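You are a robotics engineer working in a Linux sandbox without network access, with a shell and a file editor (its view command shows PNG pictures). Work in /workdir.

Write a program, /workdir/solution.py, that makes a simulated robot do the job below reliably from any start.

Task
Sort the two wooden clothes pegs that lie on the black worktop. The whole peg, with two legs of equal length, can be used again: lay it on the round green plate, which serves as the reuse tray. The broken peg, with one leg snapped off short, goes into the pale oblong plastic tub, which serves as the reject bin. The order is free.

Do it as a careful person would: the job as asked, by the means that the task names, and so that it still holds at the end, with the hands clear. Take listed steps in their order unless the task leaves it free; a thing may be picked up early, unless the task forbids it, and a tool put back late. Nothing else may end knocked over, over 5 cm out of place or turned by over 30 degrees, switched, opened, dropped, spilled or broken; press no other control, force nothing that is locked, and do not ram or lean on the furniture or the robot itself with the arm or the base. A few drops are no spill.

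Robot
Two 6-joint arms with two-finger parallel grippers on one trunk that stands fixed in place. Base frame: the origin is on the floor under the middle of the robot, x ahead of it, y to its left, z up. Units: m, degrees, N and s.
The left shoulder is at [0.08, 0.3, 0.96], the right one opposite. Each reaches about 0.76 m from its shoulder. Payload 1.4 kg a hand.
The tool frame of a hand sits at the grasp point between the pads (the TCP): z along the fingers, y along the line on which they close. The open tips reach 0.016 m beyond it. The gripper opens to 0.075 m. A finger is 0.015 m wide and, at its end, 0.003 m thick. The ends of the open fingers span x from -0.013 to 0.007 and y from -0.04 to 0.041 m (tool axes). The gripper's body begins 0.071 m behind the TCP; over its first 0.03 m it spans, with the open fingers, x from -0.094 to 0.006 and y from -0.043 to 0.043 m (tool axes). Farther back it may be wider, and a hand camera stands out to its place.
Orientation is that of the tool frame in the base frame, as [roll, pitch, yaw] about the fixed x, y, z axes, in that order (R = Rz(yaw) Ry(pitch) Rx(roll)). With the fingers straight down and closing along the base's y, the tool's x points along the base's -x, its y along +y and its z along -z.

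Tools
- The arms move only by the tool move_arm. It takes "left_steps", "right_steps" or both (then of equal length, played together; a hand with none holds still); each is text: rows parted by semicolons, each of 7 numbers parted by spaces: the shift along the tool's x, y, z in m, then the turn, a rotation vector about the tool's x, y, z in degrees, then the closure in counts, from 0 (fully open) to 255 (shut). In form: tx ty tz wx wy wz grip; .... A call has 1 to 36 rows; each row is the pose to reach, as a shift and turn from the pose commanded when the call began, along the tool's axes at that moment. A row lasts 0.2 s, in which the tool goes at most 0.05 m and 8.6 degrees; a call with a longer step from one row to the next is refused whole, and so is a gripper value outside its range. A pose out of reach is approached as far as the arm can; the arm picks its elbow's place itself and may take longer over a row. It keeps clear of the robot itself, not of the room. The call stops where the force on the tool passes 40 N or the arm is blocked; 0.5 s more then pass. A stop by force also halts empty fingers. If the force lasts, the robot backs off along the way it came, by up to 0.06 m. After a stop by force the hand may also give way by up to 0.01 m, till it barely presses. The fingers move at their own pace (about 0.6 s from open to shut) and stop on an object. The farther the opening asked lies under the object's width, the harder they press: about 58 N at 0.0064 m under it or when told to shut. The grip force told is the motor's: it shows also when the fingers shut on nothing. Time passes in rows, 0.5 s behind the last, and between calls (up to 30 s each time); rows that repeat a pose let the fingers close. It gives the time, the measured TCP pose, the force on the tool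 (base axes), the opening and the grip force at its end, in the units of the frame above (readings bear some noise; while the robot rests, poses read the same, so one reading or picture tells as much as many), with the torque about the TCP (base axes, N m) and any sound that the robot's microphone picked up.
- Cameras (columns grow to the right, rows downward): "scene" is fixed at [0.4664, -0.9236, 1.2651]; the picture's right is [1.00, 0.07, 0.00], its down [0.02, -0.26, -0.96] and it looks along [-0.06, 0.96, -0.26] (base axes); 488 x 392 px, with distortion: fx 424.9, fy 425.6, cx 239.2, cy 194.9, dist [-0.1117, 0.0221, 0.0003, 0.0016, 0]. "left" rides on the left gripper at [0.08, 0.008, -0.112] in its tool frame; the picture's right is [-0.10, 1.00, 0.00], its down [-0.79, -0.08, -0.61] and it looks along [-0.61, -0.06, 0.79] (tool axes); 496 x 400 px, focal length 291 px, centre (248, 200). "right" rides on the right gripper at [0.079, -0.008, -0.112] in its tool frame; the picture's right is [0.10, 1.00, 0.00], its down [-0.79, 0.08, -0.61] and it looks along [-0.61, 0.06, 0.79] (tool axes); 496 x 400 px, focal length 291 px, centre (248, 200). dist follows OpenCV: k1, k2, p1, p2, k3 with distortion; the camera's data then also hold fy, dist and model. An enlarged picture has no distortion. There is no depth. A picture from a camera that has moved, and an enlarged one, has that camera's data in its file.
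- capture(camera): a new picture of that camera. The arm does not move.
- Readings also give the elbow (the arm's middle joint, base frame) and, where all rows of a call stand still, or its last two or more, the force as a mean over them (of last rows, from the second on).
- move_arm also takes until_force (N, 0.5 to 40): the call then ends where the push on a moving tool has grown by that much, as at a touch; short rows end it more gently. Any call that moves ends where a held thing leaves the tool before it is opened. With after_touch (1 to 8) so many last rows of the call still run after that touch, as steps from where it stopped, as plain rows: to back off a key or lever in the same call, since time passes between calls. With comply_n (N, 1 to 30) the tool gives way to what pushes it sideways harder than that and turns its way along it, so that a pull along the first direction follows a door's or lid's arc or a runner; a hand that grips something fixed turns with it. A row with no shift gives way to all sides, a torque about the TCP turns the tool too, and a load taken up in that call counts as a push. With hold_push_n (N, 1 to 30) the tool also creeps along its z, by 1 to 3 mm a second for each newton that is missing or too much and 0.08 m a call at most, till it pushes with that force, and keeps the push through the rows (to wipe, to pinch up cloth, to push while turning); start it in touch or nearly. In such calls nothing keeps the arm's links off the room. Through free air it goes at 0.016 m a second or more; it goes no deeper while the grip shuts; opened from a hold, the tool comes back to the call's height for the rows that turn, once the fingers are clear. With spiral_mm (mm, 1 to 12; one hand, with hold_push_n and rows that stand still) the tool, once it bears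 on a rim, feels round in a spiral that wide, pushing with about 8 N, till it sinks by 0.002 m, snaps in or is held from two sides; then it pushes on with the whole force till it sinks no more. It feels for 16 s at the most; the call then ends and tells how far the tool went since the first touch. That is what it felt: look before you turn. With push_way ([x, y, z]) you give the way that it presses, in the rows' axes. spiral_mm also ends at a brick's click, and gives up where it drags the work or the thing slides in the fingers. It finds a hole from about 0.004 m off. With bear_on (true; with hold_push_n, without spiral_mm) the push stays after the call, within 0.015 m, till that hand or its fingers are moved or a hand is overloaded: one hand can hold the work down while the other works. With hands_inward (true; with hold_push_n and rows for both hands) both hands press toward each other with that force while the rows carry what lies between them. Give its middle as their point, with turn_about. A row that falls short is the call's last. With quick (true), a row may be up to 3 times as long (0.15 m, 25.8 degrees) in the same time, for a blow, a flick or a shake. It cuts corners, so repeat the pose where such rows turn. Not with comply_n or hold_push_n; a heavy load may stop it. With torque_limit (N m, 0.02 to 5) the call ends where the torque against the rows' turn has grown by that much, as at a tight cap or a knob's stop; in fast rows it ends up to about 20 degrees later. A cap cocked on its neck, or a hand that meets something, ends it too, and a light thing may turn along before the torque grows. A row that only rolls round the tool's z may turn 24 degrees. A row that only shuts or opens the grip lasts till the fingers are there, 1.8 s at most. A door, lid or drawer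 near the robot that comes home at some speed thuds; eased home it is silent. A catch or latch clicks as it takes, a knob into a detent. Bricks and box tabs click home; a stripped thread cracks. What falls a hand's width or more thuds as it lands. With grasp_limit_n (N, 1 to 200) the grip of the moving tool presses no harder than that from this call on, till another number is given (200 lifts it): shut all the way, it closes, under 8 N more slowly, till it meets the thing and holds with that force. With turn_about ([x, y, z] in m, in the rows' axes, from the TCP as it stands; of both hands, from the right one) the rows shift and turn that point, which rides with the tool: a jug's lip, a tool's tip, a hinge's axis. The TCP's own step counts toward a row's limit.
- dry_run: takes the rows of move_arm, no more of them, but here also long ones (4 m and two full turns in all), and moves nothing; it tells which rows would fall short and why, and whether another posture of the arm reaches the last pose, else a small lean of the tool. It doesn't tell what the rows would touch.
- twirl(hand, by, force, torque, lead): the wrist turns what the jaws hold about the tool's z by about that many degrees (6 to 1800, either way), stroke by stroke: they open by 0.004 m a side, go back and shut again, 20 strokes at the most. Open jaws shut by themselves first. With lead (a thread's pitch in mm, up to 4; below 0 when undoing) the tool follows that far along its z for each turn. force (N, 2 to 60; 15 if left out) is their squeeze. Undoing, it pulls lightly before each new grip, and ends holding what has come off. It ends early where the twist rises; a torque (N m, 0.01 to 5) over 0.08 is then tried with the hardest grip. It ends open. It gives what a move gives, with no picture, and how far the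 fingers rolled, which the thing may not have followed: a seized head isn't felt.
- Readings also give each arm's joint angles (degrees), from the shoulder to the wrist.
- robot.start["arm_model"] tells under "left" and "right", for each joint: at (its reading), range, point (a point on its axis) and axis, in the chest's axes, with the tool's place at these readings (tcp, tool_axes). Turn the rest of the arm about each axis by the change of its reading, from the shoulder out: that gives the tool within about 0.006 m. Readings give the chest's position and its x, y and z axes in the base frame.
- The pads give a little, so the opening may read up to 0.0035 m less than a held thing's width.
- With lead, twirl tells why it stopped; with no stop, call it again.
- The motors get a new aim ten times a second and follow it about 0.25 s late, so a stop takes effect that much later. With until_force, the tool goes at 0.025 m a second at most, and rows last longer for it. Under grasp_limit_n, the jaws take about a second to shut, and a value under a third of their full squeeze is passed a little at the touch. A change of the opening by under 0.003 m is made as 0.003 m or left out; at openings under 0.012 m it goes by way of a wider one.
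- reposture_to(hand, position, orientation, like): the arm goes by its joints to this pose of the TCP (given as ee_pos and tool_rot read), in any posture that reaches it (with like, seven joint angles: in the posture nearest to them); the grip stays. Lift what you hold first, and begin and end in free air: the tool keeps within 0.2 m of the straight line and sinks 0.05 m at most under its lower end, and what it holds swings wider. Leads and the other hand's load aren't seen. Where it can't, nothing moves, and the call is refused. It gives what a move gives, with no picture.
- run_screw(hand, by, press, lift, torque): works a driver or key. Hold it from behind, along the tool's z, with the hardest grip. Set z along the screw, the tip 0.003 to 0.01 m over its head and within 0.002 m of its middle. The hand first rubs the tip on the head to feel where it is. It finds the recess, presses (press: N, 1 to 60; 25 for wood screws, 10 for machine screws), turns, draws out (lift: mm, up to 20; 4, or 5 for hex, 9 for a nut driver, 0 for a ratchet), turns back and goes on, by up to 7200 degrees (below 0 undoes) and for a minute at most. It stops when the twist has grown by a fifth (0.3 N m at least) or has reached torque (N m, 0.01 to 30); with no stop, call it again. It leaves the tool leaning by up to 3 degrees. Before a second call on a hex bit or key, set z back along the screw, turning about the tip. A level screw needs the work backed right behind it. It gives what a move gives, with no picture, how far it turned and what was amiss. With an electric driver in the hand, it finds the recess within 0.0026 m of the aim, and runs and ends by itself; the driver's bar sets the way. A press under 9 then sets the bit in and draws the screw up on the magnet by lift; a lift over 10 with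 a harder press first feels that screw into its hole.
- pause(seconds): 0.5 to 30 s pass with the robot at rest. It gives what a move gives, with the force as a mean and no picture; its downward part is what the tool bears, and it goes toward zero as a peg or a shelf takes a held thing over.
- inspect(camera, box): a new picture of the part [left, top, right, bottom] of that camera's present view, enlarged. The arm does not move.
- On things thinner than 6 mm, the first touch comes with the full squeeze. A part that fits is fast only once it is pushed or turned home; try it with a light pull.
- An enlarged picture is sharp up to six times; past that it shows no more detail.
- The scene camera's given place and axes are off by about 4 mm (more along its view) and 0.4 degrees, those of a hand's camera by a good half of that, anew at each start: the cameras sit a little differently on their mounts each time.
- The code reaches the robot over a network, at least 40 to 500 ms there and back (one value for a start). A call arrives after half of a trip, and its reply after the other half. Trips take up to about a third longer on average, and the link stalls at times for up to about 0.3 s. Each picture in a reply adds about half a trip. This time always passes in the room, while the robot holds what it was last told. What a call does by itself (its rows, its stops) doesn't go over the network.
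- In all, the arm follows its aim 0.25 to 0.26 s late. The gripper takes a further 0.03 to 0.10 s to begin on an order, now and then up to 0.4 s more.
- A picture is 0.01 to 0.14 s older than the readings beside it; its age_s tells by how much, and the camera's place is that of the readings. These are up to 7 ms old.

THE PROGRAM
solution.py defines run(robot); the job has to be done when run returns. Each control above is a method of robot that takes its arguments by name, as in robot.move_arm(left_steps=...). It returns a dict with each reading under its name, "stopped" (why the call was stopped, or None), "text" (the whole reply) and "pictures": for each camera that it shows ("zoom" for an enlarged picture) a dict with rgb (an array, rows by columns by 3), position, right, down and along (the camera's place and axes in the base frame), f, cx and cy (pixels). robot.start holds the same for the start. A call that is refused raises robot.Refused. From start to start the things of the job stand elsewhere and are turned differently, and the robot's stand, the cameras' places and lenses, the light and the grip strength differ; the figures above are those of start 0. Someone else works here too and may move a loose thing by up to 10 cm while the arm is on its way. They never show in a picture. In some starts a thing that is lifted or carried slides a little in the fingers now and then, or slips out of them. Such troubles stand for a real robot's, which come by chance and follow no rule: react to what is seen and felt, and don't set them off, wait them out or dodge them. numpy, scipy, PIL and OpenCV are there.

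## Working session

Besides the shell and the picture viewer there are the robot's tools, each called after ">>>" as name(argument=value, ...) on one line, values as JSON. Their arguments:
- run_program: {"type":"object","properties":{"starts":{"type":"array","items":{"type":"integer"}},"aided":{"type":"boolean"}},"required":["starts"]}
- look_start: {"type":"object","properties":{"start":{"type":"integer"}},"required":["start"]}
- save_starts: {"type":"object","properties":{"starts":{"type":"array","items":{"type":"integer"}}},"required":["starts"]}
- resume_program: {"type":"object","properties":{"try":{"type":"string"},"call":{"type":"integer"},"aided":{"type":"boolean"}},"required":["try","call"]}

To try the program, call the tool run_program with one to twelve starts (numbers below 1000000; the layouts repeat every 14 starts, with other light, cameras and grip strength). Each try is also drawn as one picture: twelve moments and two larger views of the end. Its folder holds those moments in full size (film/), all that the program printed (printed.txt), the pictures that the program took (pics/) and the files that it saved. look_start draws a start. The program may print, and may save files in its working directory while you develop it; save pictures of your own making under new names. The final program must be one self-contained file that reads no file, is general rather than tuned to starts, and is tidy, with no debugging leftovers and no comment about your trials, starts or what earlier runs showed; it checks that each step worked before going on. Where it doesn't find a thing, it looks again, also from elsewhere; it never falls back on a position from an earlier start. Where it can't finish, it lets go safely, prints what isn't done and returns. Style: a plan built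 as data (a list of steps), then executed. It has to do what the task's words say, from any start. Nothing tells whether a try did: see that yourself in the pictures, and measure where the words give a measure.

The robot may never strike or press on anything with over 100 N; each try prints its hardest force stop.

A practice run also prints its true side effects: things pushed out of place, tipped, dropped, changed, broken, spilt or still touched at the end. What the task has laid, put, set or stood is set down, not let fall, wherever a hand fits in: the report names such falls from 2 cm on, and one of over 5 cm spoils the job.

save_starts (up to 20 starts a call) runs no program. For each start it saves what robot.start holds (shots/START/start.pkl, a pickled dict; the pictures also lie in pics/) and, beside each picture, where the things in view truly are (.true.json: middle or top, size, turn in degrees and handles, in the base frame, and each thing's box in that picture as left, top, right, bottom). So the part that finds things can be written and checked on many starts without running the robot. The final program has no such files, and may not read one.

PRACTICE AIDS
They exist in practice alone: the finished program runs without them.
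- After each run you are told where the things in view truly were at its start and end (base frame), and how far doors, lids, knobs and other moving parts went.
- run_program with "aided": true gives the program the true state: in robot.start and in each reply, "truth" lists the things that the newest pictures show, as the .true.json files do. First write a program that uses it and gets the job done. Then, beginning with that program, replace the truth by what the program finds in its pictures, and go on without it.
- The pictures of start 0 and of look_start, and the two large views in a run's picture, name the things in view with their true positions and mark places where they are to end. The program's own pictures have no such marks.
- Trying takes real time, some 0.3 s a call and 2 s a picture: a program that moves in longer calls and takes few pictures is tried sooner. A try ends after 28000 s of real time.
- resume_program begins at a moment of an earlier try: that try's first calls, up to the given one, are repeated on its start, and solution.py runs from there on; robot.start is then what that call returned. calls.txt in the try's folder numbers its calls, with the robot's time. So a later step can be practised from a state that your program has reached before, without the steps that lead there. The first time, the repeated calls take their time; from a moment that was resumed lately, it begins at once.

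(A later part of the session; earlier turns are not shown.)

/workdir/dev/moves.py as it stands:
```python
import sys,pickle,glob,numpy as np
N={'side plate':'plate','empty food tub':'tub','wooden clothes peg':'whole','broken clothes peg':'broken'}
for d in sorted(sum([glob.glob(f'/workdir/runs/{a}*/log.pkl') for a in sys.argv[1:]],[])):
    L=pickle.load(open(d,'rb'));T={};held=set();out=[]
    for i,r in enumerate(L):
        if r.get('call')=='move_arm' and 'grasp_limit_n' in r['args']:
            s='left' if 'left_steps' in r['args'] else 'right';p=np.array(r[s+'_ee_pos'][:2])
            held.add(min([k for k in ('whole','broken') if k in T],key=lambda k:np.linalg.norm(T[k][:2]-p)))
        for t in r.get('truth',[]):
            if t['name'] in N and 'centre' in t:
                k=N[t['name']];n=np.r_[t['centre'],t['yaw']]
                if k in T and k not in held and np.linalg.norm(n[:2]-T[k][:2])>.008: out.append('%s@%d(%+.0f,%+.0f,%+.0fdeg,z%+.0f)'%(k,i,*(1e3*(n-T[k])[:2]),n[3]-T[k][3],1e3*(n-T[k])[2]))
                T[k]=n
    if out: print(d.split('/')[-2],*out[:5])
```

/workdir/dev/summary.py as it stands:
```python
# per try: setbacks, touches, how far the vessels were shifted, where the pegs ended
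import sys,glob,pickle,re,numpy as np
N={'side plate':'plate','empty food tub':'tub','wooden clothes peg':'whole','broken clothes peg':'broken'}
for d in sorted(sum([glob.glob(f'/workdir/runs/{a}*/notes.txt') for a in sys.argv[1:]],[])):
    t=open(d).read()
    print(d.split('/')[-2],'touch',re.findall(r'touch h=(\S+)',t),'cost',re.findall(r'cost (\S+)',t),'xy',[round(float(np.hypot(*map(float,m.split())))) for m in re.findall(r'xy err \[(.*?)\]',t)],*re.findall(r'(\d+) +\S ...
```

```bash
cd /workdir && export OMP_NUM_THREADS=1 OPENBLAS_NUM_THREADS=1 && python dev/moves.py 023; python dev/summary.py 023 | head -120
```

```text
023_start42 broken@42(-47,-72,+7deg,z+0)
023_start46 whole@11(-26,-72,+0deg,z+0)
023_start49 broken@46(+51,+23,-16deg,z+0)
023_start51 broken@42(-6,+16,+1deg,z+0) broken@43(-19,+51,+1deg,z+0)
023_start42 touch ['2.6', '3.7', '1.9', '0.0'] cost ['0.1', '0.4', '0.1', '3.5'] xy [0, 1, 0, 1] ('43', 'pick')
023_start43 touch ['-0.3', '1.1', '0.5', '-1.1'] cost ['0.2', '0.3', '0.3', '1.2'] xy [1, 1, 0, 1]
023_start44 touch ['-2.1', '-1.5', '3.7', '1.2'] cost ['1.0', '0.1', '1.8', '5.6'] xy [1, 1, 2, 4]
023_start45 touch ['3.8', '3.2', '4.0', '0.9'] cost ['2.6', '0.1', '0.3', '1.1'] xy [1, 1, 2, 1]
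023_start46 touch ['-5.8', '-4.6', '-1.0', '-7.2'] cost ['0.8', '0.2', '1.0', '1.5'] xy [1, 1, 1, 3] ('14', 'pick')
023_start47 touch ['0.9', '2.1', '4.1', '2.1'] cost ['0.4', '0.2', '3.4', '5.6'] xy [0, 0, 1, 0]
023_start48 touch ['2.6', '3.5', '1.1', '0.2'] cost ['1.0', '0.1', '1.6', '6.0'] xy [1, 1, 1, 1]
023_start49 touch ['1.8', '2.7', '-0.8', '-0.3'] cost ['0.1', '0.1', '1.5', '3.0'] xy [1, 1, 0, 0] ('47', 'pick')
023_start50 touch ['0.4', '1.4', '7.9', '6.1'] cost ['0.2', '0.2', '0.7', '3.5'] xy [2, 1, 2, 2]
023_start51 touch ['-0.6', '0.7', '2.7', '1.2'] cost ['1.8', '0.3', '1.3', '0.5'] xy [1, 3, 1, 1] ('46', 'pick')
023_start52 touch ['-1.5', '1.5', '0.4', '-2.6'] cost ['0.1', '0.3', '1.0', '2.1'] xy [1, 2, 1, 2]
023_start53 touch ['2.3', '2.2', '0.8', '-1.5'] cost ['1.3', '0.3', '0.1', '5.3'] xy [1, 1, 1, 3]
```

```bash
cd /workdir && wc -l parts/*.py && cat parts/1_geometry.py
```

```text
  184 parts/1_geometry.py
  487 parts/2_vision.py
  309 parts/3_motion.py
  294 parts/4_job.py
 1274 total
"""Sort two clothes pegs: the whole one onto the green plate, the broken one into the tub.

The hand cameras find the things by fitting their outlines. The same fits correct the
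arms' readings, so the estimates sharpen as a hand comes closer. Heights are felt: the
joints are soft, so a hand that has touched down stops following its command.
"""
from copy import copy
from dataclasses import dataclass

import cv2
import numpy as np
from scipy.linalg import block_diag
from scipy.ndimage import map_coordinates
from scipy.spatial.transform import Rotation

SIDES = {"left": 1, "right": -1}
UP = np.array([0.0, 0.0, 1.0])
WORKTOP = 0.91
WORK_AREA = np.array([[0.27, -0.72], [0.82, 0.68]])
FULL_OPENING = 0.075
FINGERTIP = np.array([-0.003, 0.0, 0.016])  # middle of the fingers' ends, tool frame


# ---------------------------------------------------------------- shapes

def turn(vector):
    return Rotation.from_rotvec(vector).as_matrix()


def wrap(angle, period):
    return (angle + period / 2) % period - period / 2


def placed(points, pose, rest=0.0):
    """Points of a thing that stands at pose (x, y, yaw), `rest` above the worktop."""
    return points @ turn(pose[2] * UP).T + [pose[0], pose[1], WORKTOP + rest]


def spaced(corners, count):
    """Points along the line through the corners, `count` to each stretch."""
    corners = np.asarray(corners, float)
    return np.vstack([np.linspace(a, b, count) for a, b in zip(corners, corners[1:])])


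@dataclass(frozen=True)
class Vessel:
    """An open dish with a rounded oblong rim, whose wall slopes in to a flat floor."""
    length: float
    width: float
    corner: float
    height: float
    inset: float
    floor: float

    def ring(self, inset, height):
        angles = ((np.arange(4)[:, None] + np.linspace(0, 1, 17)) * np.pi / 2).ravel()
        signs = np.repeat([[1, 1], [-1, 1], [-1, -1], [1, -1]], 17, axis=0)
        centres = signs * (np.array([self.length, self.width]) / 2 - self.corner)
        arcs = (self.corner - inset) * np.c_[np.cos(angles), np.sin(angles)]
        return np.c_[centres + arcs, np.full(len(angles), height)]

    def parts(self):
        return [np.vstack([self.ring(0, self.height), self.ring(self.inset, self.floor)])]

    def beyond_rim(self, pose, points):
        """How far points lie outside the rim, seen from above; below zero inside it."""
        local = (points[..., :2] - pose[:2]) @ turn(pose[2] * UP)[:2, :2]
        past = np.abs(local) - np.array([self.length, self.width]) / 2 + self.corner
        return (np.linalg.norm(np.maximum(past, 0), axis=-1)
                + np.minimum(past.max(axis=-1), 0) - self.corner)

    def gap(self, pose, points):
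        """Distance from points to the wall."""
        from_rim = np.stack([self.beyond_rim(pose, points),
                             points[..., 2] - WORKTOP - self.height], axis=-1)
        wall = np.array([-self.inset, self.floor - self.height])
        share = np.clip(from_rim @ wall / (wall @ wall), 0, 1)
        return np.linalg.norm(from_rim - share[..., None] * wall, axis=-1)


VESSELS = {"plate": Vessel(0.19, 0.19, 0.095, 0.021, 0.046, 0.005),
           "tub": Vessel(0.124, 0.099, 0.014, 0.06, 0.001, 0.005)}

PEG_LENGTH, PEG_WIDTH, PEG_HEIGHT = 0.072, 0.013, 0.009
PEGS = ("first peg", "second peg")


def slab(outline_mm, side=1):
    outline = np.array(outline_mm) * [0.001, 0.001 * side]
    return np.vstack([np.c_[outline, np.full(len(outline), z)] for z in (0, PEG_HEIGHT)])


FULL_LEG = [(-36, 0.4), (-36, 6), (36, 7), (36, 4.7), (5, 0.4)]
SNAPPED_LEG = [(-30, 0.5), (-30, 6.5), (12, 7), (10, 0.5)]
PLAIN_PEG = [slab([(-36, -6), (-36, 6), (36, 6), (36, -6)])]
PEG_SHAPES = [("whole", [slab(FULL_LEG), slab(FULL_LEG, -1)]),
              ("broken", [slab(FULL_LEG), slab(SNAPPED_LEG, -1)]),
              ("broken", [slab(FULL_LEG, -1), slab(SNAPPED_LEG)])]
ON_EDGE_SHAPES = [("on edge", [part[:, [0, 2, 1]] + [0, -PEG_HEIGHT / 2, PEG_WIDTH / 2] for part in parts])
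                  for _, parts in PEG_SHAPES]


def hand_parts(opening):
    """Points on each finger and on the gripper's body, in the tool frame."""
    front = [(0.003, 0.003, 0.016), (0.004, 0.007, -0.01), (0.007, 0.024, -0.066)]
    back = [(-0.011, 0.003, 0.016), (-0.045, 0.013, -0.033), (-0.094, 0.024, -0.066)]
    outer = np.vstack([spaced(front, 8), spaced(back, 8)])
    finger = np.vstack([outer, outer * [1, 0, 1]]) + [0, opening / 2, 0]
    rim = [(0.008, -0.055), (0.008, 0.055), (-0.094, 0.055), (-0.094, -0.055), (0.008, -0.055)]
    body = np.vstack([spaced([(x, y, z) for x, y in rim], 12) for z in (-0.068, -0.105)])
    return [finger, finger * [1, -1, 1], body]


CAMERA_BODY = np.vstack([spaced([(0, 0, -0.105), (0.06, 0, -0.105)], 8),
                         [(x, y, z) for x in (0.06, 0.08, 0.1) for y in (-0.025, 0, 0.025)
                          for z in (-0.098, -0.135)]])


# ---------------------------------------------------------------- kinematics

class Chain:
    """An arm's kinematics, for many postures at once.

    `fault` holds what the readings miss: six joint offsets and a shift of the base.
    """

    def __init__(self, start, side):
        model = start["arm_model"][side]
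        chest, chest_axes = np.array(start["chest position"]), np.array(start["chest axes"])
        self.real = np.linalg.norm(model["axis"], axis=1) > 0.5
        axes = np.array(model["axis"])[self.real] @ chest_axes
        self.axes = axes / np.linalg.norm(axes, axis=1, keepdims=True)
        self.points = np.array(model["point"])[self.real] @ chest_axes + chest
        self.at = np.radians(model["at"])[self.real]
        self.tcp = np.array(model["tcp"]) @ chest_axes + chest
        self.tool = Rotation.from_matrix((np.array(model["tool_axes"]) @ chest_axes).T).as_matrix()
        low, high = np.array(model["range"])[self.real].T
        self.low = np.radians(low + [3, 3, 40, 2.5, 8, 4])  # a straight elbow is unsteady
        self.high = np.radians(high - [3, 3, 8, 2.5, 8, 4])

    def forward(self, joints, fault=np.zeros(9), point=FINGERTIP):
        """Place of a point of the tool, the tool's axes and the Jacobian."""
        angles = np.asarray(joints) - self.at + fault[:6]
        frame = np.broadcast_to(np.eye(3), angles.shape[:-1] + (3, 3))
        shift = np.zeros(angles.shape[:-1] + (3,)) + fault[6:]
        axes, pivots = [], []
        for index, (axis, pivot) in enumerate(zip(self.axes, self.points)):
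            axes.append(frame @ axis)
            pivots.append(frame @ pivot + shift)
            frame = frame @ turn(angles[..., index, None] * axis)
            shift = pivots[-1] - frame @ pivot
        place = frame @ (self.tcp + self.tool @ point) + shift
        columns = [np.concatenate([np.cross(axis, place - pivot), axis], axis=-1)
                   for axis, pivot in zip(axes, pivots)]
        return place, frame @ self.tool, np.stack(columns, axis=-1)

    def inverse(self, places, frames, seeds, fault):
        """Postures that put the fingertips at places, turned as nearly as can be to frames."""
        joints = np.clip(np.broadcast_to(seeds, (len(frames), 6)), self.low, self.high)
        weight = np.array([1, 1, 1, 0.012, 0.012, 0.012])
        for step in range(40):
            place, frame, jacobian = self.forward(joints, fault)
            twist = Rotation.from_matrix(frames @ frame.transpose(0, 2, 1)).as_rotvec()
            error = (np.c_[places - place, twist] * weight)[..., None]
            jacobian = jacobian * weight[:, None]
            free = np.ones_like(joints)
            for _ in range(2):
                used = jacobian * free[:, None, :]
                normal = used.transpose(0, 2, 1) @ used + (1e-3 if step < 5 else 3e-5) * np.eye(6)
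                change = np.linalg.solve(normal, used.transpose(0, 2, 1) @ error)[..., 0]
                free *= ~((joints <= self.low) & (change < 0) | (joints >= self.high) & (change > 0))
            change /= np.maximum(np.abs(change).max(axis=1, keepdims=True) / 0.3, 1)
            joints = np.clip(joints + change, self.low, self.high)
            if np.abs(change).max() < 5e-4:
                break
        return joints


def attitude(heading, pitch):
    """Tool axes: the camera faces along `heading`, the fingers lean that way by `pitch`."""
    heading, pitch = np.asarray(heading, float)[..., None], np.asarray(pitch, float)[..., None]
    return turn(heading * UP) @ turn(pitch * [0, -1, 0]) @ np.diag([-1.0, 1.0, -1.0])
```

```bash
cd /workdir && cat parts/2_vision.py
```

```text
# ---------------------------------------------------------------- vision

# Mixes of red, green and blue in which each kind of thing stands out from its surroundings.
CHANNELS = {"plate": (-0.2, 1.2, 0.0), "tub": (0.0, 0.0, 1.0), "peg": (1.0, 0.3, -0.3)}


class View:
    """A picture with its camera's best known place.

    A `twist` (shift, then turn about `pivot`) is what that place may still be off by.
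    """

    def __init__(self, picture, pivot, shift=np.zeros(3), frame=np.eye(3)):
        self.origin = frame @ picture["position"] + shift
        self.axes = frame @ np.c_[picture["right"], picture["down"], picture["along"]]
        self.focal = picture["f"]
        self.centre = np.array([picture["cx"], picture["cy"]]) - 0.5
        self.pivot = pivot
        self.rgb = cv2.GaussianBlur(picture["rgb"].astype(np.float32), (0, 0), 0.7)
        self.light = self.rgb.mean(axis=2)
        self.dark = np.percentile(self.light, 25)  # about the worktop's shade
        self.clear = np.zeros(self.light.shape, np.uint8)
        self.clear[2:-2, 2:-2] = 1
        self.channels = {kind: np.sqrt(np.maximum(self.rgb @ np.float32(mix), 0) + 10)
                         for kind, mix in CHANNELS.items()}
        # Against the pale tub, wood stands out by being yellower, or by bleaching sooner in glare.
        self.channels["binned peg"] = (self.rgb @ np.float32([-3, 21, -18]) / (self.light + 10)
                                       + 0.07 * np.maximum(self.rgb[..., 1] - 232, 0))

    def camera(self, twist):
        frame = turn(twist[3:])
        return self.pivot + frame @ (self.origin - self.pivot) + twist[:3], frame @ self.axes

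    def project(self, points, twist=np.zeros(6)):
        origin, axes = self.camera(twist)
        local = (points - origin) @ axes
        return local[..., :2] / np.maximum(local[..., 2:], 0.02) * self.focal + self.centre

    def depth(self, points):
        return (points - self.origin) @ self.axes[:, 2]

    def hit(self, pixels, height, twist):
        """Where the rays through pixels come down to a height."""
        origin, axes = self.camera(twist)
        rays = np.c_[(pixels - self.centre) / self.focal, np.ones(len(pixels))] @ axes.T
        return origin + rays * ((height - origin[2]) / np.minimum(rays[:, 2:], -1e-3))

    def silhouette(self, parts, twist=np.zeros(6)):
        mask = np.zeros(self.clear.shape, np.uint8)
        for part in parts:
            hull = cv2.convexHull(np.int32(self.project(part, twist) * 16))
            cv2.fillConvexPoly(mask, hull, 1, shift=4)
        return mask

    def hide(self, parts):
        """Leave out the pixels that the robot's own hand covers."""
        self.clear[cv2.dilate(self.silhouette(parts), np.ones((15, 15), np.uint8)) > 0] = 0

    def shows(self, pixels):
        return sample(self.clear, pixels, order=0) > 0

    def through(self, rim, twist):
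        """The part of the view that lies within a rim."""
        part = copy(self)
        part.clear = self.clear & cv2.erode(self.silhouette([rim], twist), np.ones((9, 9), np.uint8))
        return part

    def dimmed(self, solids, twist):
        """The view with a pale thing dimmed, so that a peg stands out in front of it too."""
        pale = cv2.dilate(self.silhouette(solids, twist), np.ones((5, 5), np.uint8)) > 0
        bright, yellow = self.channels["peg"], self.channels["binned peg"]
        wood = np.clip(yellow - np.median(yellow[pale]) - 0.8, 0, 1)
        shade = np.sqrt(self.dark + 10)
        other = copy(self)
        other.channels = {**self.channels, "peg": np.where(pale, shade + wood * (bright - shade), bright)}
        return other

    def is_telling(self, place):
        """Whether a place on the worktop is near enough and seen steeply enough to be judged."""
        distance = np.linalg.norm(place[:2] - self.origin[:2])
        return distance < min(0.58, max(0.27, 2.6 * (self.origin[2] - WORKTOP)))


def sample(image, pixels, order=1):
    return map_coordinates(image, [pixels[..., 1], pixels[..., 0]], order=order)


@dataclass
class Fit:
    """A shape laid over a picture. `state` is the camera's twist, then x, y and yaw."""
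    parts: list
    state: np.ndarray
    rest: float = 0.0
    rows: np.ndarray = None  # weighted equations: rows @ state = values
    values: np.ndarray = None
    visible: float = 0.0  # share of the outline that is in view
    agreeing: float = 0.0  # share of that which lies on an edge of the picture
    strain: float = 0.0  # how unlikely the camera's twist is
    match: float = 0.0  # correlation of silhouette and picture
    broken: float = 0.0  # for a peg: evidence that one leg is short

    @property
    def pose(self):
        return self.state[6:]

    def quality(self):
        return self.match + self.agreeing / 4

    def solids(self):
        return [placed(part, self.pose, self.rest) for part in self.parts]


def outline(view, fit):
    """Points on the silhouette's edge, and its outward normals in the picture."""
    rims = []
    for solid in fit.solids():
        pixels = view.project(solid, fit.state[:6])
        order = cv2.convexHull(np.float32(pixels), returnPoints=False).ravel()
        sides = np.roll(pixels[order], -1, axis=0) - pixels[order]
        lengths = np.linalg.norm(sides, axis=1) + 1e-9
        rims.append((solid[order], pixels[order], sides[:, ::-1] * [1, -1] / lengths[:, None], lengths))
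    points, normals = [], []
    for corners, _, outward, lengths in rims:
        ends = np.cumsum(lengths)
        along = (np.arange(90) + 0.5) * ends[-1] / 90
        side = np.searchsorted(ends, along)
        share = ((ends[side] - along) / lengths[side])[:, None]
        share = share / view.depth(corners[side])[:, None] / (
            share / view.depth(corners[side])[:, None]
            + (1 - share) / view.depth(np.roll(corners, -1, axis=0)[side])[:, None])
        spots = share * corners[side] + (1 - share) * np.roll(corners, -1, axis=0)[side]
        beyond = view.project(spots, fit.state[:6]) + 2.5 * outward[side]
        free = np.ones(len(spots), bool)
        for _, pixels, facing, _ in rims:
            free &= (beyond @ facing.T - np.sum(pixels * facing, axis=1)).max(axis=1) > 0
        points.append(spots[free])
        normals.append(outward[side][free])
    return np.vstack(points), np.vstack(normals)


def refine(view, fit, image, prior, reaches):
    """Move the shape and the camera till the outline lies on bright-to-dark edges of image."""
    mean, stiffness = prior
    state = fit.state.copy()
    for reach in reaches:
        fit = Fit(fit.parts, state, fit.rest)
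        if view.depth(np.vstack(fit.solids())).min() < 0.03:
            return fit
        points, normals = outline(view, fit)
        pixels = view.project(points, state[:6])
        steps = np.linspace(-reach, reach, int(min(10 * reach, 2 * reach + 40)) + 1)
        lines = pixels[:, None] + steps[:, None] * normals[:, None]
        drop = sample(image, lines - 0.8 * normals[:, None]) - sample(image, lines + 0.8 * normals[:, None])
        drop *= view.shows(lines + 2 * normals[:, None]) & view.shows(lines - 2 * normals[:, None])
        best = np.argmax(drop * (1 - 0.4 * (steps / reach) ** 2), axis=1)
        misses = steps[best]
        visible = view.shows(pixels + 2 * normals) & view.shows(pixels - 2 * normals)
        found = visible & (drop[np.arange(len(best)), best] > 0.35)
        if found.sum() < 15:
            return fit

        origin, axes = view.camera(state[:6])
        local = (points - origin) @ axes
        pull = np.c_[normals, -np.sum(normals * local[:, :2], axis=1) / local[:, 2]]
        pull = view.focal / local[:, 2:] * pull @ axes.T
        rows = np.c_[-pull, -np.cross(points - view.pivot - state[:3], pull), pull[:, :2],
                     np.cross(points - np.r_[state[6:8], 0], pull)[:, 2]]
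        noise = max(0.7, 0.0005 * view.focal / local[:, 2].mean())
        change = np.zeros(9)
        for _ in range(4):
            left = misses - rows @ change
            weights = found / (1 + (left / max(noise, reach / 3)) ** 2) * 15 / len(points) / noise ** 2
            normal = (rows.T * weights) @ rows + block_diag(stiffness, np.diag([400, 400, 20]))
            change = np.linalg.solve(normal, (rows.T * weights) @ misses
                                     + np.r_[stiffness @ (mean - state[:6]), 0, 0, 0])
        values = np.sqrt(weights) * (misses + rows @ state)
        state = state + change
        agreeing = found & (np.abs(misses - rows @ change) < 1.6 * noise)
        fit = Fit(fit.parts, state, fit.rest, np.sqrt(weights)[:, None] * rows, values, visible.mean(),
                  agreeing.sum() / visible.sum(), (state[:6] - mean) @ stiffness @ (state[:6] - mean))
    return fit


def inside_and_around(view, fit):
    inside = view.silhouette(fit.solids(), fit.state[:6])
    hull = view.silhouette([np.vstack(fit.solids())], fit.state[:6])
    size = 2 * int(2 + 0.06 * np.sqrt(hull.sum())) + 1
    around = cv2.dilate(hull, np.ones((size, size), np.uint8))
    return (inside & view.clear) > 0, (around & view.clear & ~inside) > 0


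def measure_match(view, fit, kind):
    inside, around = inside_and_around(view, fit)
    if inside.sum() > 20 and around.sum() > 20:
        both = inside | around
        shades = view.channels[kind][both]
        shades = np.minimum(shades, np.percentile(view.channels[kind][inside], 30))
        spread = np.cov(inside[both], shades)
        fit.match = spread[0, 1] / np.sqrt(spread[0, 0] * (spread[1, 1] + 0.002))
    return fit


def has_colour(view, fit, kind):
    inside, around = inside_and_around(view, fit)
    if inside.sum() < 20 or around.sum() < 20:
        return False
    red, green, blue = view.rgb[inside].T + 1
    if kind == "plate":
        return np.mean((green > 1.12 * red) & (green > 1.08 * blue)) > 0.2
    if kind == "tub":
        top, low = view.rgb[inside].max(axis=1), view.rgb[inside].min(axis=1)
        return np.mean((low > 0.7 * top) & (low > 55)) > 0.55
    wooden = (red > 0.95 * green) & (green > 0.7 * red) & (green > 1.05 * blue)
    if kind == "binned peg":
        return np.mean(wooden & (green - blue > 0.6 * (red - green))) > 0.4
    return np.mean(wooden | (green > 235)) > 0.5 and np.percentile(red, 75) > min(2.5 * view.dark, 160)


def patches(view, kind, parts, twist):
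    """Patches of the kind's colour and about its size, each with its pose on the worktop."""
    red, green, blue = view.rgb.transpose(2, 0, 1)
    if kind == "plate":
        masks = [(green - np.maximum(red, blue) > share * green) & (green > 55) for share in (0.08, 0.16)]
    elif kind == "tub":
        pale = view.rgb.min(axis=2) > 0.68 * view.rgb.max(axis=2)
        masks = [pale & (view.light > level) for level in (65, 85, 110, 140, 170)]
    elif kind == "binned peg":
        usual = np.median(view.channels[kind][view.clear > 0]) if view.clear.any() else 0
        masks = [view.channels[kind] > usual + step for step in (0.7, 1.2, 1.7, 2.4)]
    else:
        warm = (red > 0.95 * green) & (green > 0.66 * red) & (green > 70)
        masks = [warm & (green > share * blue) for share in (1.1, 1.25)]
        masks += [warm & (view.light > level) for level in (110, 190)]
    height = WORKTOP + parts[0][:, 2].max() * (1 if kind == "plate" else 0.5)
    seen = []
    for mask in masks:
        mask = np.uint8(mask) & view.clear
        if kind in VESSELS:
            mask = cv2.morphologyEx(mask, cv2.MORPH_OPEN, np.ones((3, 3), np.uint8))
        for contour in cv2.findContours(mask, cv2.RETR_EXTERNAL if kind in VESSELS else cv2.RETR_LIST,
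                                        cv2.CHAIN_APPROX_NONE)[0]:
            hull = cv2.convexHull(contour)
            moments = cv2.moments(hull)
            area = moments["m00"]
            if area < 40:
                continue
            middle = np.array([[moments["m10"], moments["m01"]]]) / area
            place = view.hit(middle, height, twist)[0, :2]
            if np.any(place < WORK_AREA[0] - 0.06) or np.any(place > WORK_AREA[1] + 0.12):
                continue
            if any(np.linalg.norm(middle - other) < 0.06 * np.sqrt(area) + 1 and abs(area / size - 1) < 0.25
                   for other, size in seen):
                continue
            ground = view.hit(contour[:, 0], height, twist)[:, :2]
            long_way = np.linalg.eigh(np.cov(ground.T))[1][:, 1]
            pose = np.r_[place, np.arctan2(long_way[1], long_way[0])]
            expected = cv2.contourArea(cv2.convexHull(np.float32(view.project(placed(parts[0], pose), twist))))
            if 0.3 < area / expected < 2.0:
                seen.append((middle, area))
                patch = cv2.fillConvexPoly(np.zeros(mask.shape, np.float32), hull, 8.0)
                yield pose, cv2.GaussianBlur(patch, (0, 0), 1.0), np.sqrt(expected)


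def has_moved(name, before, now, limit):
    turned = name != "plate" and abs(wrap(now[2] - before[2], np.pi)) > np.radians(12)
    return turned or np.linalg.norm(now[:2] - before[:2]) > limit


def find_vessel(view, kind, prior, expected):
    """The best fit of the plate or the tub in a view, or None."""
    parts, image = VESSELS[kind].parts(), view.channels[kind]
    guesses = []
    if expected is not None:
        as_before = Fit(parts, np.r_[prior[0], expected])
        guesses += [refine(view, as_before, image, prior, (14, 9)), as_before]
    for pose, patch, size in patches(view, kind, parts, prior[0]):
        for yaw in np.arange(0, np.pi, np.pi / 4) if kind == "tub" else [0.0]:
            fit = Fit(parts, np.r_[prior[0], pose[:2], yaw])
            fit = refine(view, fit, patch, prior, size * np.array([0.4, 0.25, 0.15, 0.08]))
            if fit.agreeing > 0.15:
                guesses.append(fit)
    fits = [refine(view, fit, image, prior, (6, 4, 3, 3)) for fit in guesses]
    fits = [measure_match(view, fit, kind) for fit in fits
            if fit.visible > 0.15 and fit.agreeing > 0.5 and fit.strain < 30]

    def unmoved(fit):
        return expected is not None and not has_moved(kind, expected, fit.pose, 0.012)

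    def convincing(fit):
        if unmoved(fit):
            return fit.match > 0.4
        near = expected is None or np.linalg.norm(fit.pose[:2] - expected[:2]) < 0.15
        return near and fit.visible > 0.35 and fit.agreeing > 0.7 and fit.match > 0.7

    fits = [fit for fit in fits
            if view.is_telling(fit.pose) and convincing(fit) and has_colour(view, fit, kind)]
    return max(fits, key=lambda fit: fit.agreeing * fit.visible ** 0.3 + 0.08 * unmoved(fit), default=None)


def tell_peg(view, kind, rough, prior):
    """Lay the whole and the broken shape over a peg, each way round, and keep the best.
    If neither fits well, the peg may have fallen onto its edge."""
    best = {}
    for name, parts in PEG_SHAPES + ON_EDGE_SHAPES:
        if name == "on edge" and max(best["whole"].agreeing, best["broken"].agreeing) > 0.85:
            break
        for flip in (0, np.pi):
            fit = Fit(parts, rough.state + np.r_[np.zeros(8), flip], rough.rest)
            fit = measure_match(view, refine(view, fit, view.channels[kind], prior, (4, 3, 2.5)), kind)
            if name not in best or fit.match > best[name].match:
                best[name] = fit
    fit = max(best["whole"], best["broken"], key=lambda fit: fit.match)
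    if "on edge" in best and best["on edge"].quality() > fit.quality() + 0.04:
        fit = best["on edge"]
    sharpness = view.focal / view.depth(np.vstack(fit.solids())).mean() / 1000
    fit.broken = (best["broken"].match - best["whole"].match) * sharpness ** 2
    return fit


def find_pegs(view, kind, prior, rest_at, expected):
    """Fits of the pegs in a view. `rest_at` tells how high a peg lies at a pose."""
    def rough_fit(pose, image, reaches):
        return refine(view, Fit(PLAIN_PEG, np.r_[prior[0], pose], rest_at(pose)), image, prior, reaches)

    guesses = [rough_fit(pose, view.channels[kind], (9, 6)) for pose in expected]
    guesses += [rough_fit(pose, patch, size * np.array([0.6, 0.3, 0.15]))
                for pose, patch, size in patches(view, kind, PLAIN_PEG, prior[0])]
    least_visible, least_agreeing = (0.6, 0.45) if kind == "peg" else (0.2, 0.72)

    def plausible(fit):
        return (fit.visible > least_visible and fit.strain < 30
                and view.is_telling(fit.pose) and has_colour(view, fit, kind))

    fits = [tell_peg(view, kind, fit, prior) for fit in guesses if fit.agreeing > 0.25 and plausible(fit)]
    return [fit for fit in fits if fit.agreeing > least_agreeing and fit.quality() > 0.82 and plausible(fit)]


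# ---------------------------------------------------------------- what is known

class World:
    """A Kalman filter over the arms' faults and the poses of the things."""

    JOINT_FAULT = np.radians([0.8, 1.2, 1.0, 2.6, 1.7, 3.5])
    WOBBLE = np.r_[np.full(3, 0.0018), np.radians(np.full(3, 0.4))]  # anew in each picture
    UNKNOWN = np.array([0.3, 0.3, 3.0])

    def __init__(self, chains):
        sizes = {**dict.fromkeys(SIDES, 9), "wobble": 6, **dict.fromkeys([*VESSELS, *PEGS], 3)}
        ends = np.cumsum(list(sizes.values()))
        self.slot = {name: slice(end - size, end) for (name, size), end in zip(sizes.items(), ends)}
        self.mean = np.zeros(ends[-1])
        self.spread = np.zeros((ends[-1], ends[-1]))
        self.known = set()
        self.broken = dict.fromkeys(PEGS, 0.0)  # evidence, summed over all views
        for side, chain in chains.items():
            # The fingertips are off by only millimetres, whatever the joints' offsets.
            cause = np.diag(np.r_[self.JOINT_FAULT, np.full(3, 0.007)])
            cause[6:, :6] = -chain.forward(chain.at)[2][:3] * self.JOINT_FAULT
            self.spread[self.slot[side], self.slot[side]] = cause @ cause.T

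    def __getitem__(self, name):
        return self.mean[self.slot[name]].copy()

    def reset(self, name, mean, deviation):
        slot = self.slot[name]
        self.mean[slot] = mean
        self.spread[slot, :] = self.spread[:, slot] = 0
        self.spread[slot, slot] = np.diag(np.square(deviation))

    def forget(self, name):
        self.known.discard(name)
        if name in PEGS:
            self.broken[name] = 0.0

    def holder(self, pose):
        """The vessel that a peg at this pose lies in, or None."""
        return next((name for name, vessel in VESSELS.items()
                     if name in self.known and vessel.beyond_rim(self[name], pose) < 0), None)

    def is_by_tub(self, pose):
        """Whether the tub, or the tub if someone shifts it, can be in a hand's way at this pose."""
        return "tub" in self.known and VESSELS["tub"].beyond_rim(self["tub"], pose) < 0.15

    def is_behind_tub(self, view, pose):
        """Whether the line of sight to a peg at this pose runs through the tub."""
        line = np.linspace(view.origin, np.r_[pose[:2], WORKTOP + PEG_HEIGHT], 80)
        low = line[line[:, 2] < WORKTOP + VESSELS["tub"].height]
        return "tub" in self.known and VESSELS["tub"].beyond_rim(self["tub"], low).min() < 0.004

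    def rest_at(self, pose):
        """Height over the worktop of what a peg at this pose lies on."""
        name = self.holder(pose)
        if name is None:
            return 0.0
        vessel = VESSELS[name]
        return np.interp(vessel.beyond_rim(self[name], pose), [-vessel.inset, 0], [vessel.floor, 0.02])

    def peg(self, sort):
        """The name of the whole or of the broken peg."""
        return (max if sort == "broken" else min)(PEGS, key=self.broken.get)

    def observe(self, view, side, jacobian, held=None):
        """Take in a view from a hand's camera; returns the fits of the things in it."""
        self.reset("wobble", 0, self.WOBBLE)
        to_twist = np.zeros((6, len(self.mean)))
        to_twist[:, self.slot[side]] = np.c_[jacobian, np.eye(6, 3)]
        to_twist[:, self.slot["wobble"]] = np.eye(6)
        zero = to_twist @ self.mean

        def prior():
            return to_twist @ self.mean - zero, np.linalg.inv(to_twist @ self.spread @ to_twist.T)

        seen = {}
        for name in VESSELS:
            fit = find_vessel(view, name, prior(), self[name] if name in self.known else None)
            if fit:
                seen[name] = fit
                self.absorb(name, fit, to_twist, zero)
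        free = [name for name in PEGS if name != held]
        poses = [self[name] for name in free if name in self.known]
        tub = seen.get("tub")
        outside = view.dimmed(tub.solids(), tub.state[:6]) if tub else view
        fits = [fit for fit in find_pegs(outside, "peg", prior(), self.rest_at, poses)
                if not self.is_behind_tub(view, fit.pose)]
        if tub and np.linalg.norm(view.origin[:2] - tub.pose[:2]) < 0.2:
            rim = placed(VESSELS["tub"].ring(0, VESSELS["tub"].height), tub.pose)
            binned = find_pegs(view.through(rim, tub.state[:6]), "binned peg", prior(), self.rest_at, poses)
            fits += [fit for fit in binned if self.holder(fit.pose) == "tub"]
        for name, fit in self.assign(fits, free).items():
            seen[name] = fit
            self.broken[name] += 0 if self.holder(fit.pose) else fit.broken  # vessels mirror the legs
            self.absorb(name, fit, to_twist, zero)
        return seen

    def assign(self, fits, names):
        """Which of the named pegs each fit shows. Away from where a peg was, only a clear fit counts,
        and a peg in the tub stays there till it has been looked for in vain."""
        def cost(name, fit):
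            if name in self.known and self.holder(self[name]) == "tub" != self.holder(fit.pose):
                return np.inf
            distance = np.linalg.norm(self[name][:2] - fit.pose[:2]) if name in self.known else 0.2
            clear = fit.quality() > (0.98 if self.holder(fit.pose) else 1.05)
            if distance > 0.2 or distance > 0.03 and not clear:
                return np.inf
            return 3 * max(distance - 0.02, 0) - fit.quality()

        chosen = {}
        for name, fit in sorted(((name, fit) for name in names for fit in fits), key=lambda pair: cost(*pair)):
            if name not in chosen and np.isfinite(cost(name, fit)) and all(
                    np.linalg.norm(fit.pose[:2] - other.pose[:2]) > 0.035 for other in chosen.values()):
                chosen[name] = fit
        return chosen

    def absorb(self, name, fit, to_twist, zero):
        """Add a fit. A thing that is not where it was has been moved, and is placed afresh."""
        slot = self.slot[name]
        to_state = np.vstack([to_twist, np.eye(len(self.mean))[slot]])
        basis, rows = np.linalg.qr(fit.rows)
        values = basis.T @ fit.values + rows[:, :6] @ zero
        rows = rows @ to_state
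        self.mean[slot][2] = fit.pose[2] + wrap(self[name][2] - fit.pose[2], np.pi) * (name != "plate")
        self.spread[slot, slot] += np.diag([0.001, 0.001, 0.01]) ** 2
        for afresh in (name not in self.known, True):
            if afresh:
                self.reset(name, fit.pose, self.UNKNOWN)
            surprise = values - rows @ self.mean
            expected = rows @ self.spread @ rows.T + np.eye(len(rows))
            if afresh or surprise @ np.linalg.solve(expected, surprise) < fit.strain + 20:
                break
        gain = np.linalg.solve(expected, rows @ self.spread).T
        self.mean += gain @ surprise
        self.spread -= gain @ rows @ self.spread
        self.spread = (self.spread + self.spread.T) / 2
        self.known.add(name)


def hand_view(picture, chain, joints, fault, opening, load=None):
    """A hand camera's view, corrected for the arm's fault, and the arm's Jacobian there."""
    read_tip, read_frame, _ = chain.forward(joints)
    tip, frame, jacobian = chain.forward(joints, fault)
    correction = frame @ read_frame.T
    view = View(picture, tip, tip - correction @ read_tip, correction)
    parts = hand_parts(opening) + ([] if load is None else [load])
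    view.hide([(part - FINGERTIP) @ frame.T + tip for part in parts])
    return view, jacobian
```

```bash
cd /workdir && cat parts/3_motion.py
```

```text
# ---------------------------------------------------------------- motion

GRASP_OPENINGS = (0.04, 0.028)
RELEASE_OPENING = 0.027
GRIP_FORCE = 35
BACK_ROW = 0.605  # beyond this x, tall things may stand on the worktop
HELD_OPENING = (0.005, 0.02)
# Where a peg may be let go: how far short of the vessel's middle, and how high over its floor.
SPOTS = {"plate": [(0, 0), (0.02, 0)], "tub": [(0, 0), (0.008, 0), (0, 0.012), (0, 0.026)]}
LEEWAY = {"plate": 0.02, "tub": 0.01}  # how far a vessel may lie from where the hand is going


class Setback(Exception):
    """A step did not work out."""


@dataclass
class Approach:
    """A way down onto a surface: the posture above it and the posture that touches it."""
    above: np.ndarray
    down: np.ndarray
    opening: float
    cost: float
    gap: float  # the least clearance on the way
    onto_plate: bool
    touches: bool = True  # False where the hand does not fit in all the way

    def is_like(self, other):
        return np.abs(self.above - other.above).max() < 0.25


def squared_excess(value, scale):
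    return (np.maximum(value, 0) / scale) ** 2


class Arm:
    """One arm. Places are those of the fingertips, corrected by what the cameras have shown."""

    def __init__(self, robot, side, chain, world):
        self.robot, self.side, self.chain, self.world = robot, side, chain, world
        self.note(robot.start)
        self.aim = self.joints  # the posture that is commanded
        self.grip = self.opening  # the opening that is commanded
        self.held = None  # name of the peg in the fingers
        self.load = None  # points on that peg, in the tool frame
        self.in_view = set()  # what the newest picture showed
        self.failures = []  # touching postures that did not work out

    def note(self, reply):
        self.joints = np.radians(reply[f"{self.side}_joint angles"])[self.chain.real]
        self.opening = reply[f"{self.side}_opening"]

    def pose(self, postures=None):
        return self.chain.forward(self.joints if postures is None else postures, self.world[self.side])[:2]

    def solve(self, places, frames, seeds):
        return self.chain.inverse(places, frames, seeds, self.world[self.side])

    def bearing(self, place):
        """The heading from the shoulder to a place."""
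        return np.arctan2(*(place[:2] - self.chain.points[0, :2])[::-1])

    def posture(self, place, heading, pitch):
        return self.solve(place, attitude([heading], [pitch]), self.chain.at)[0]

    def points(self, postures, tool_points):
        tips, frames = self.pose(postures)
        return (tool_points - FINGERTIP) @ frames.transpose(0, 2, 1) + tips[:, None]

    def clearance(self, postures, opening, load=None, onto_plate=False):
        """The least gap from the hand to a vessel's wall, or from its body to the worktop."""
        *fingers, body = hand_parts(opening)
        bulk = self.points(postures, np.vstack([body, CAMERA_BODY]))
        slim = self.points(postures, np.vstack(fingers + ([] if load is None else [load])))
        gaps = [bulk[..., 2].min(axis=1) - WORKTOP]
        for name, vessel in VESSELS.items():
            if name in self.world.known:
                gaps.append(vessel.gap(self.world[name], bulk).min(axis=1))
                if not (onto_plate and name == "plate"):
                    gaps.append(vessel.gap(self.world[name], slim).min(axis=1))
        return np.min(gaps, axis=0)

    def clearance_down(self, above, down, opening, load, onto_plate):
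        """The least clearance on each of the ways between two sets of postures."""
        return np.min([self.clearance(above + share * (down - above), opening, load, onto_plate)
                       for share in (0, 0.35, 0.7, 1)], axis=0)

    def look(self):
        picture = self.robot.capture(camera=self.side)["pictures"][self.side]
        view, jacobian = hand_view(picture, self.chain, self.joints, self.world[self.side],
                                   self.opening, self.load)
        self.in_view = set(self.world.observe(view, self.side, jacobian, self.held))
        return self.in_view

    def sees(self, name):
        """Whether a thing is in view, if need be after the arm has had time to settle."""
        if name in self.look():
            return True
        self.note(self.robot.pause(seconds=1.0))
        return name in self.look()

    # ---- running paths

    def send(self, postures, **options):
        start, start_frame, _ = self.chain.forward(self.aim, point=np.zeros(3))
        places, frames, _ = self.chain.forward(postures, point=np.zeros(3))
        steps = np.c_[(places - start) @ start_frame,
                      Rotation.from_matrix(start_frame.T @ frames).as_rotvec(degrees=True)]
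        counts = int(np.clip(round(255 * (1 - self.grip / FULL_OPENING)), 0, 255))
        rows = "; ".join(" ".join(f"{value:.5f}" for value in step) + f" {counts}" for step in steps)
        reply = self.robot.move_arm(**{f"{self.side}_steps": rows}, **options)
        self.note(reply)
        trouble = reply["stopped"] or ("out of reach" in reply["text"] and "a pose was out of reach")
        self.aim = self.joints if trouble else postures[-1]
        if self.held:
            peg = self.points(self.joints[None], self.load)[0, :, :2]
            along = peg[-1] - peg[3]
            self.world.reset(self.held, np.r_[peg.mean(axis=0), np.arctan2(along[1], along[0])], World.UNKNOWN)
            if self.opening < HELD_OPENING[0] or "left the tool" in str(trouble):
                self.held = self.load = None
                raise Setback("the peg slipped out of the fingers")
        if trouble:
            raise Setback(f"the {self.side} arm stopped: {trouble}")

    def follow(self, path, pace=1.0):
        """Run through postures, easing in and out."""
        path = np.vstack([self.aim, path])
        places, frames, _ = self.chain.forward(path, point=np.zeros(3))
        turns = Rotation.from_matrix(frames[1:] @ frames[:-1].transpose(0, 2, 1)).magnitude()
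        bends = np.degrees(np.abs(np.diff(path, axis=0)))
        # A nearly straight elbow trails far behind its reading, unless it is moved slowly.
        elbow_step = np.interp(np.degrees(path[1:, 2]), [45, 100], [3, 8])
        rows = np.max([np.linalg.norm(np.diff(places, axis=0), axis=1) / 0.04, np.degrees(turns) / 7,
                       bends.max(axis=1) / 9, bends[:, 2] / elbow_step], axis=0) / pace
        clock = np.r_[0, np.cumsum(rows + 1e-9)]
        share = np.linspace(0, 1, int(1.5 * clock[-1]) + 3)[1:]
        times = clock[-1] * np.r_[share ** 2 * (3 - 2 * share), 1]
        postures = np.column_stack([np.interp(times, clock, joint) for joint in path.T])
        for chunk in np.array_split(postures, (len(postures) + 35) // 36):
            self.send(chunk)

    def set_grip(self, opening, **options):
        self.grip = opening
        self.send(np.tile(self.aim, (3, 1)), **options)

    def route(self, goal, corners, progress):
        """Postures that take the fingertips through corners while the hand turns toward goal."""
        seeds = self.aim + spaced(np.c_[progress], 8) * (goal - self.aim)
        return self.solve(spaced(corners, 8), self.pose(seeds)[1], seeds)

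    def slide(self, goal, shift=np.zeros(3), pace=0.5):
        """Go straight to the fingertips' place in the goal posture, plus shift."""
        self.follow(self.route(goal, [self.pose(self.aim)[0], self.pose(goal)[0] + shift], [0, 1]), pace)

    def travel(self, goal):
        """Go to a posture by the lowest way that clears the plate and the tub."""
        (start, end), _ = self.pose(np.array([self.aim, goal]))
        opening = max(self.grip, self.opening)
        wanted = min(0.024, self.clearance(np.array([self.aim, goal]), opening, self.load).min() - 0.002)
        tried = []
        for rise, ramp in [(0, 0.45), (0, 0.2), (0, 0), (0.025, 0.2), (0.025, 0), (0.05, 0), (0.08, 0)]:
            progress = np.array([0, ramp, 1 - ramp, 1])
            corners = start + progress[:, None] * (end - start)
            corners[1:3, 2] = max(start[2], end[2]) + rise
            path = self.route(goal, corners, progress)
            tried.append((self.clearance(path, opening, self.load).min(), path))
            if tried[-1][0] >= wanted:
                break
        self.follow(max(tried, key=lambda option: option[0])[1], 0.6 if self.held else 1.0)

    def lower(self, approach, height, watched=None):
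        """Come down to `height` over the touching posture in short moves, making up for the
        arm's lag and seeing that the watched thing stays and the way is free. Returns the
        shift that makes up for the lag."""
        first, start = self.aim, self.pose(self.aim)[0]
        end = self.pose(approach.down)[0] + height * UP
        planned = watched and self.world[watched]
        shift = np.zeros(3)
        for share in np.linspace(0, 1, int(np.linalg.norm(end - start) / 0.025) + 2)[1:]:
            posture, place = first + share * (approach.down - first), start + share * (end - start)
            before = self.pose()[0][2]
            self.slide(posture, place + shift - self.pose(posture)[0])
            lag = place - self.pose()[0]
            if lag[2] < -0.016 and before - self.pose()[0][2] < 0.008:
                raise Setback("something is in the way under the hand")
            shift[:2] = np.clip(shift[:2] + 0.7 * lag[:2], -0.01, 0.01)
            if watched:
                self.watch(watched, planned)
                gap = self.clearance_down(posture[None], approach.down, approach.opening, self.load,
                                          approach.onto_plate)[0]
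                if gap < min(approach.gap - 0.005, 0.006):
                    raise Setback("the way down is no longer free")
        return shift

    def watch(self, name, planned):
        if not self.sees(name) or has_moved(name, planned, self.world[name], LEEWAY.get(name, 0.007)):
            raise Setback(f"the {name if name in VESSELS else 'peg'} is no longer where the hand is going")

    def touch(self, approach, shift, lowest=-0.015):
        """Sink in small steps till the hand stops following, or is `lowest` over the touching
        posture. Returns how high it has stopped."""
        surface = self.pose(approach.down)[0][2]
        height, stalls = self.pose()[0][2] - surface, 0
        for depth in np.arange(0.006, 0.04, 0.005):
            self.slide(approach.down, shift - depth * UP, pace=0.25)
            before, height = height, self.pose()[0][2] - surface
            stalls = stalls + 1 if before - height < 0.0015 else 0
            if stalls > (height > 0.007):  # so high up, it may be friction alone
                self.slide(approach.down, shift - (depth - 0.004 * stalls) * UP)
                break
            if height < lowest:
                break
        return height

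    # ---- choosing postures

    def plan_grasp(self, peg, vessel):
        """The best way onto a peg, or None. The hand leans as it will have to at the vessel,
        so that the peg is level when it is laid down."""
        pose, goal = self.world[peg], np.r_[self.world[vessel][:2], WORKTOP + 0.005]
        holder = self.world.holder(pose)
        place = np.r_[pose[:2], WORKTOP + self.world.rest_at(pose)]
        at_vessel = self.pose(self.posture(goal, self.bearing(goal), np.radians(10)))[1]
        lean = min(np.arccos(-at_vessel[2, 2]) + np.radians(3), np.radians(32))

        flip, skew, pitch = (grid.ravel() for grid in np.meshgrid(
            [0, np.pi], np.radians([0, 10, -10, 22, -22, 35, -35]), np.radians([-8, 0, 8, 15, 22, 30, 38, 45])))
        down = self.solve(place, attitude(pose[2] + flip + skew, pitch),
                          self.posture(place, self.bearing(place), lean))
        tips, frames = self.pose(down)
        rise = 0.02 * UP - 0.03 * frames[:, :, 2]
        if self.world.is_by_tub(pose):  # begin above its rim
            rise = 0.085 * UP + (holder != "tub") * rise * [1, 1, 0]
        above = self.solve(place + rise, frames, down)
        closing = frames[:, :, 1]
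        roll = np.abs(np.arcsin(closing[:, 2]))
        skew = np.abs(wrap(np.arctan2(closing[:, 1], closing[:, 0]) - pose[2] + np.pi / 2, np.pi))
        pitch = np.arctan2(-frames[:, 2, 0], -frames[:, 2, 2])
        swing = np.abs(wrap(np.arctan2(-closing[:, 0], closing[:, 1]) - self.bearing(place), 2 * np.pi))
        overhang = self.points(down, hand_parts(0)[2])[..., 0].max(axis=1) - max(BACK_ROW, pose[0] + 0.02)
        cost = ((np.degrees(roll) / 4) ** 2 + (np.degrees(skew) / 12) ** 2
                + (np.degrees(pitch - lean) / 14) ** 2 + (np.degrees(swing) / 70) ** 2
                + squared_excess(overhang, 0.01) + self.effort(above, down, place + rise, place))
        cost[(roll > np.radians(22)) | (skew > np.radians(45))] = np.inf
        options = []
        for extra, opening in enumerate(GRASP_OPENINGS):
            gap = self.clearance_down(above, down, opening, None, holder == "plate")
            tight = squared_excess(PEG_WIDTH + 0.025 * np.tan(skew) + 0.014 - opening, 0.003)
            total = np.where(gap > 0.003, cost + 2 * extra + tight + squared_excess(0.018 - gap, 0.004), np.inf)
            best = np.argmin(total)
            options.append(Approach(above[best], down[best], opening, total[best], gap[best], holder == "plate"))
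        best = min(options, key=lambda option: option.cost)
        return best if np.isfinite(best.cost) else None

    def plan_laying(self, name, load):
        """The best way to lay a peg, held as `load`, in the middle of a vessel, or None."""
        vessel = VESSELS[name]
        middle = np.r_[self.world[name][:2], WORKTOP + vessel.floor]
        bearing = self.bearing(middle)
        swing, pitch, spot = (grid.ravel() for grid in np.meshgrid(
            np.radians(np.arange(-70, 71, 10)), np.radians(np.arange(0, 49, 8)), range(len(SPOTS[name]))))
        short, high = np.array(SPOTS[name])[spot].T
        centres = middle - short[:, None] * [np.cos(bearing), np.sin(bearing), 0]
        frames = attitude(bearing + swing, pitch)
        down = self.posture(middle, bearing, np.radians(20))
        lowest = np.vstack([load, FINGERTIP + [0.004, 0, 0]]) - FINGERTIP
        for _ in range(2):
            places = centres - frames @ (load.mean(axis=0) - FINGERTIP)
            places[:, 2] = middle[2] + high - (frames[:, 2] @ lowest.T).min(axis=1)
            down = self.solve(places, frames, down)
            frames = self.pose(down)[1]
        raised = places + (1.2 * vessel.height + 0.013 - high[:, None]) * UP
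        above = self.solve(raised, frames, down)
        fall = self.points(down, load)[..., 2].mean(axis=1) - middle[2] - PEG_HEIGHT / 2
        gap = self.clearance_down(above, down, RELEASE_OPENING, load, name == "plate")
        cost = ((fall / 0.004) ** 2 + squared_excess(0.02 - gap, 0.004) + (np.degrees(swing) / 40) ** 2
                + (np.degrees(np.arcsin(frames[:, 2, 1])) / 10) ** 2 + 1.5 * (short > 0)
                + self.effort(above, down, raised, places))
        cost[(gap < 0.004) | (fall > 0.042)] = np.inf
        best = np.argmin(cost)
        if np.isfinite(cost[best]):
            return Approach(above[best], down[best], RELEASE_OPENING, cost[best], gap[best],
                            name == "plate", high[best] == 0)
        return None

    def effort(self, above, down, above_places, down_places):
        """The cost of turning the joints to get there and the hand on the way down, and of
        trying again what has failed; infinite if out of reach."""
        (high, high_frames), (low, low_frames) = self.pose(above), self.pose(down)
        miss = np.linalg.norm([high - above_places, low - down_places], axis=2).max(axis=0)
        turned = Rotation.from_matrix(high_frames @ low_frames.transpose(0, 2, 1)).magnitude()
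        detour = np.abs(above - self.aim).max(axis=1)
        cost = (np.degrees(turned) / 12) ** 2 + 1.5 * np.minimum(detour, 1)
        for failure in self.failures:
            same_place = np.linalg.norm(low - self.pose(failure)[0], axis=1) < 0.02
            cost += 5 * same_place * np.exp(-(np.abs(down - failure).max(axis=1) / 0.25) ** 2)
        return np.where(miss < 0.004, cost, np.inf)

    def peg_in_fingers(self, posture, pose=None):
        """Points on a peg that is taken in this posture, in the tool frame."""
        tip, frame = self.pose(posture)
        along = np.cross(frame[:, 1], UP)
        along /= np.linalg.norm(along)
        offset = 0.0 if pose is None else np.clip((pose[:2] - tip[:2]) @ along[:2], -0.02, 0.02)
        return np.array([FINGERTIP + (along * (offset + length) + UP * height) @ frame + [0, width, 0]
                         for length in np.linspace(-0.5, 0.5, 9) * PEG_LENGTH
                         for width in (-PEG_WIDTH / 2, PEG_WIDTH / 2) for height in (0, PEG_HEIGHT)])
```

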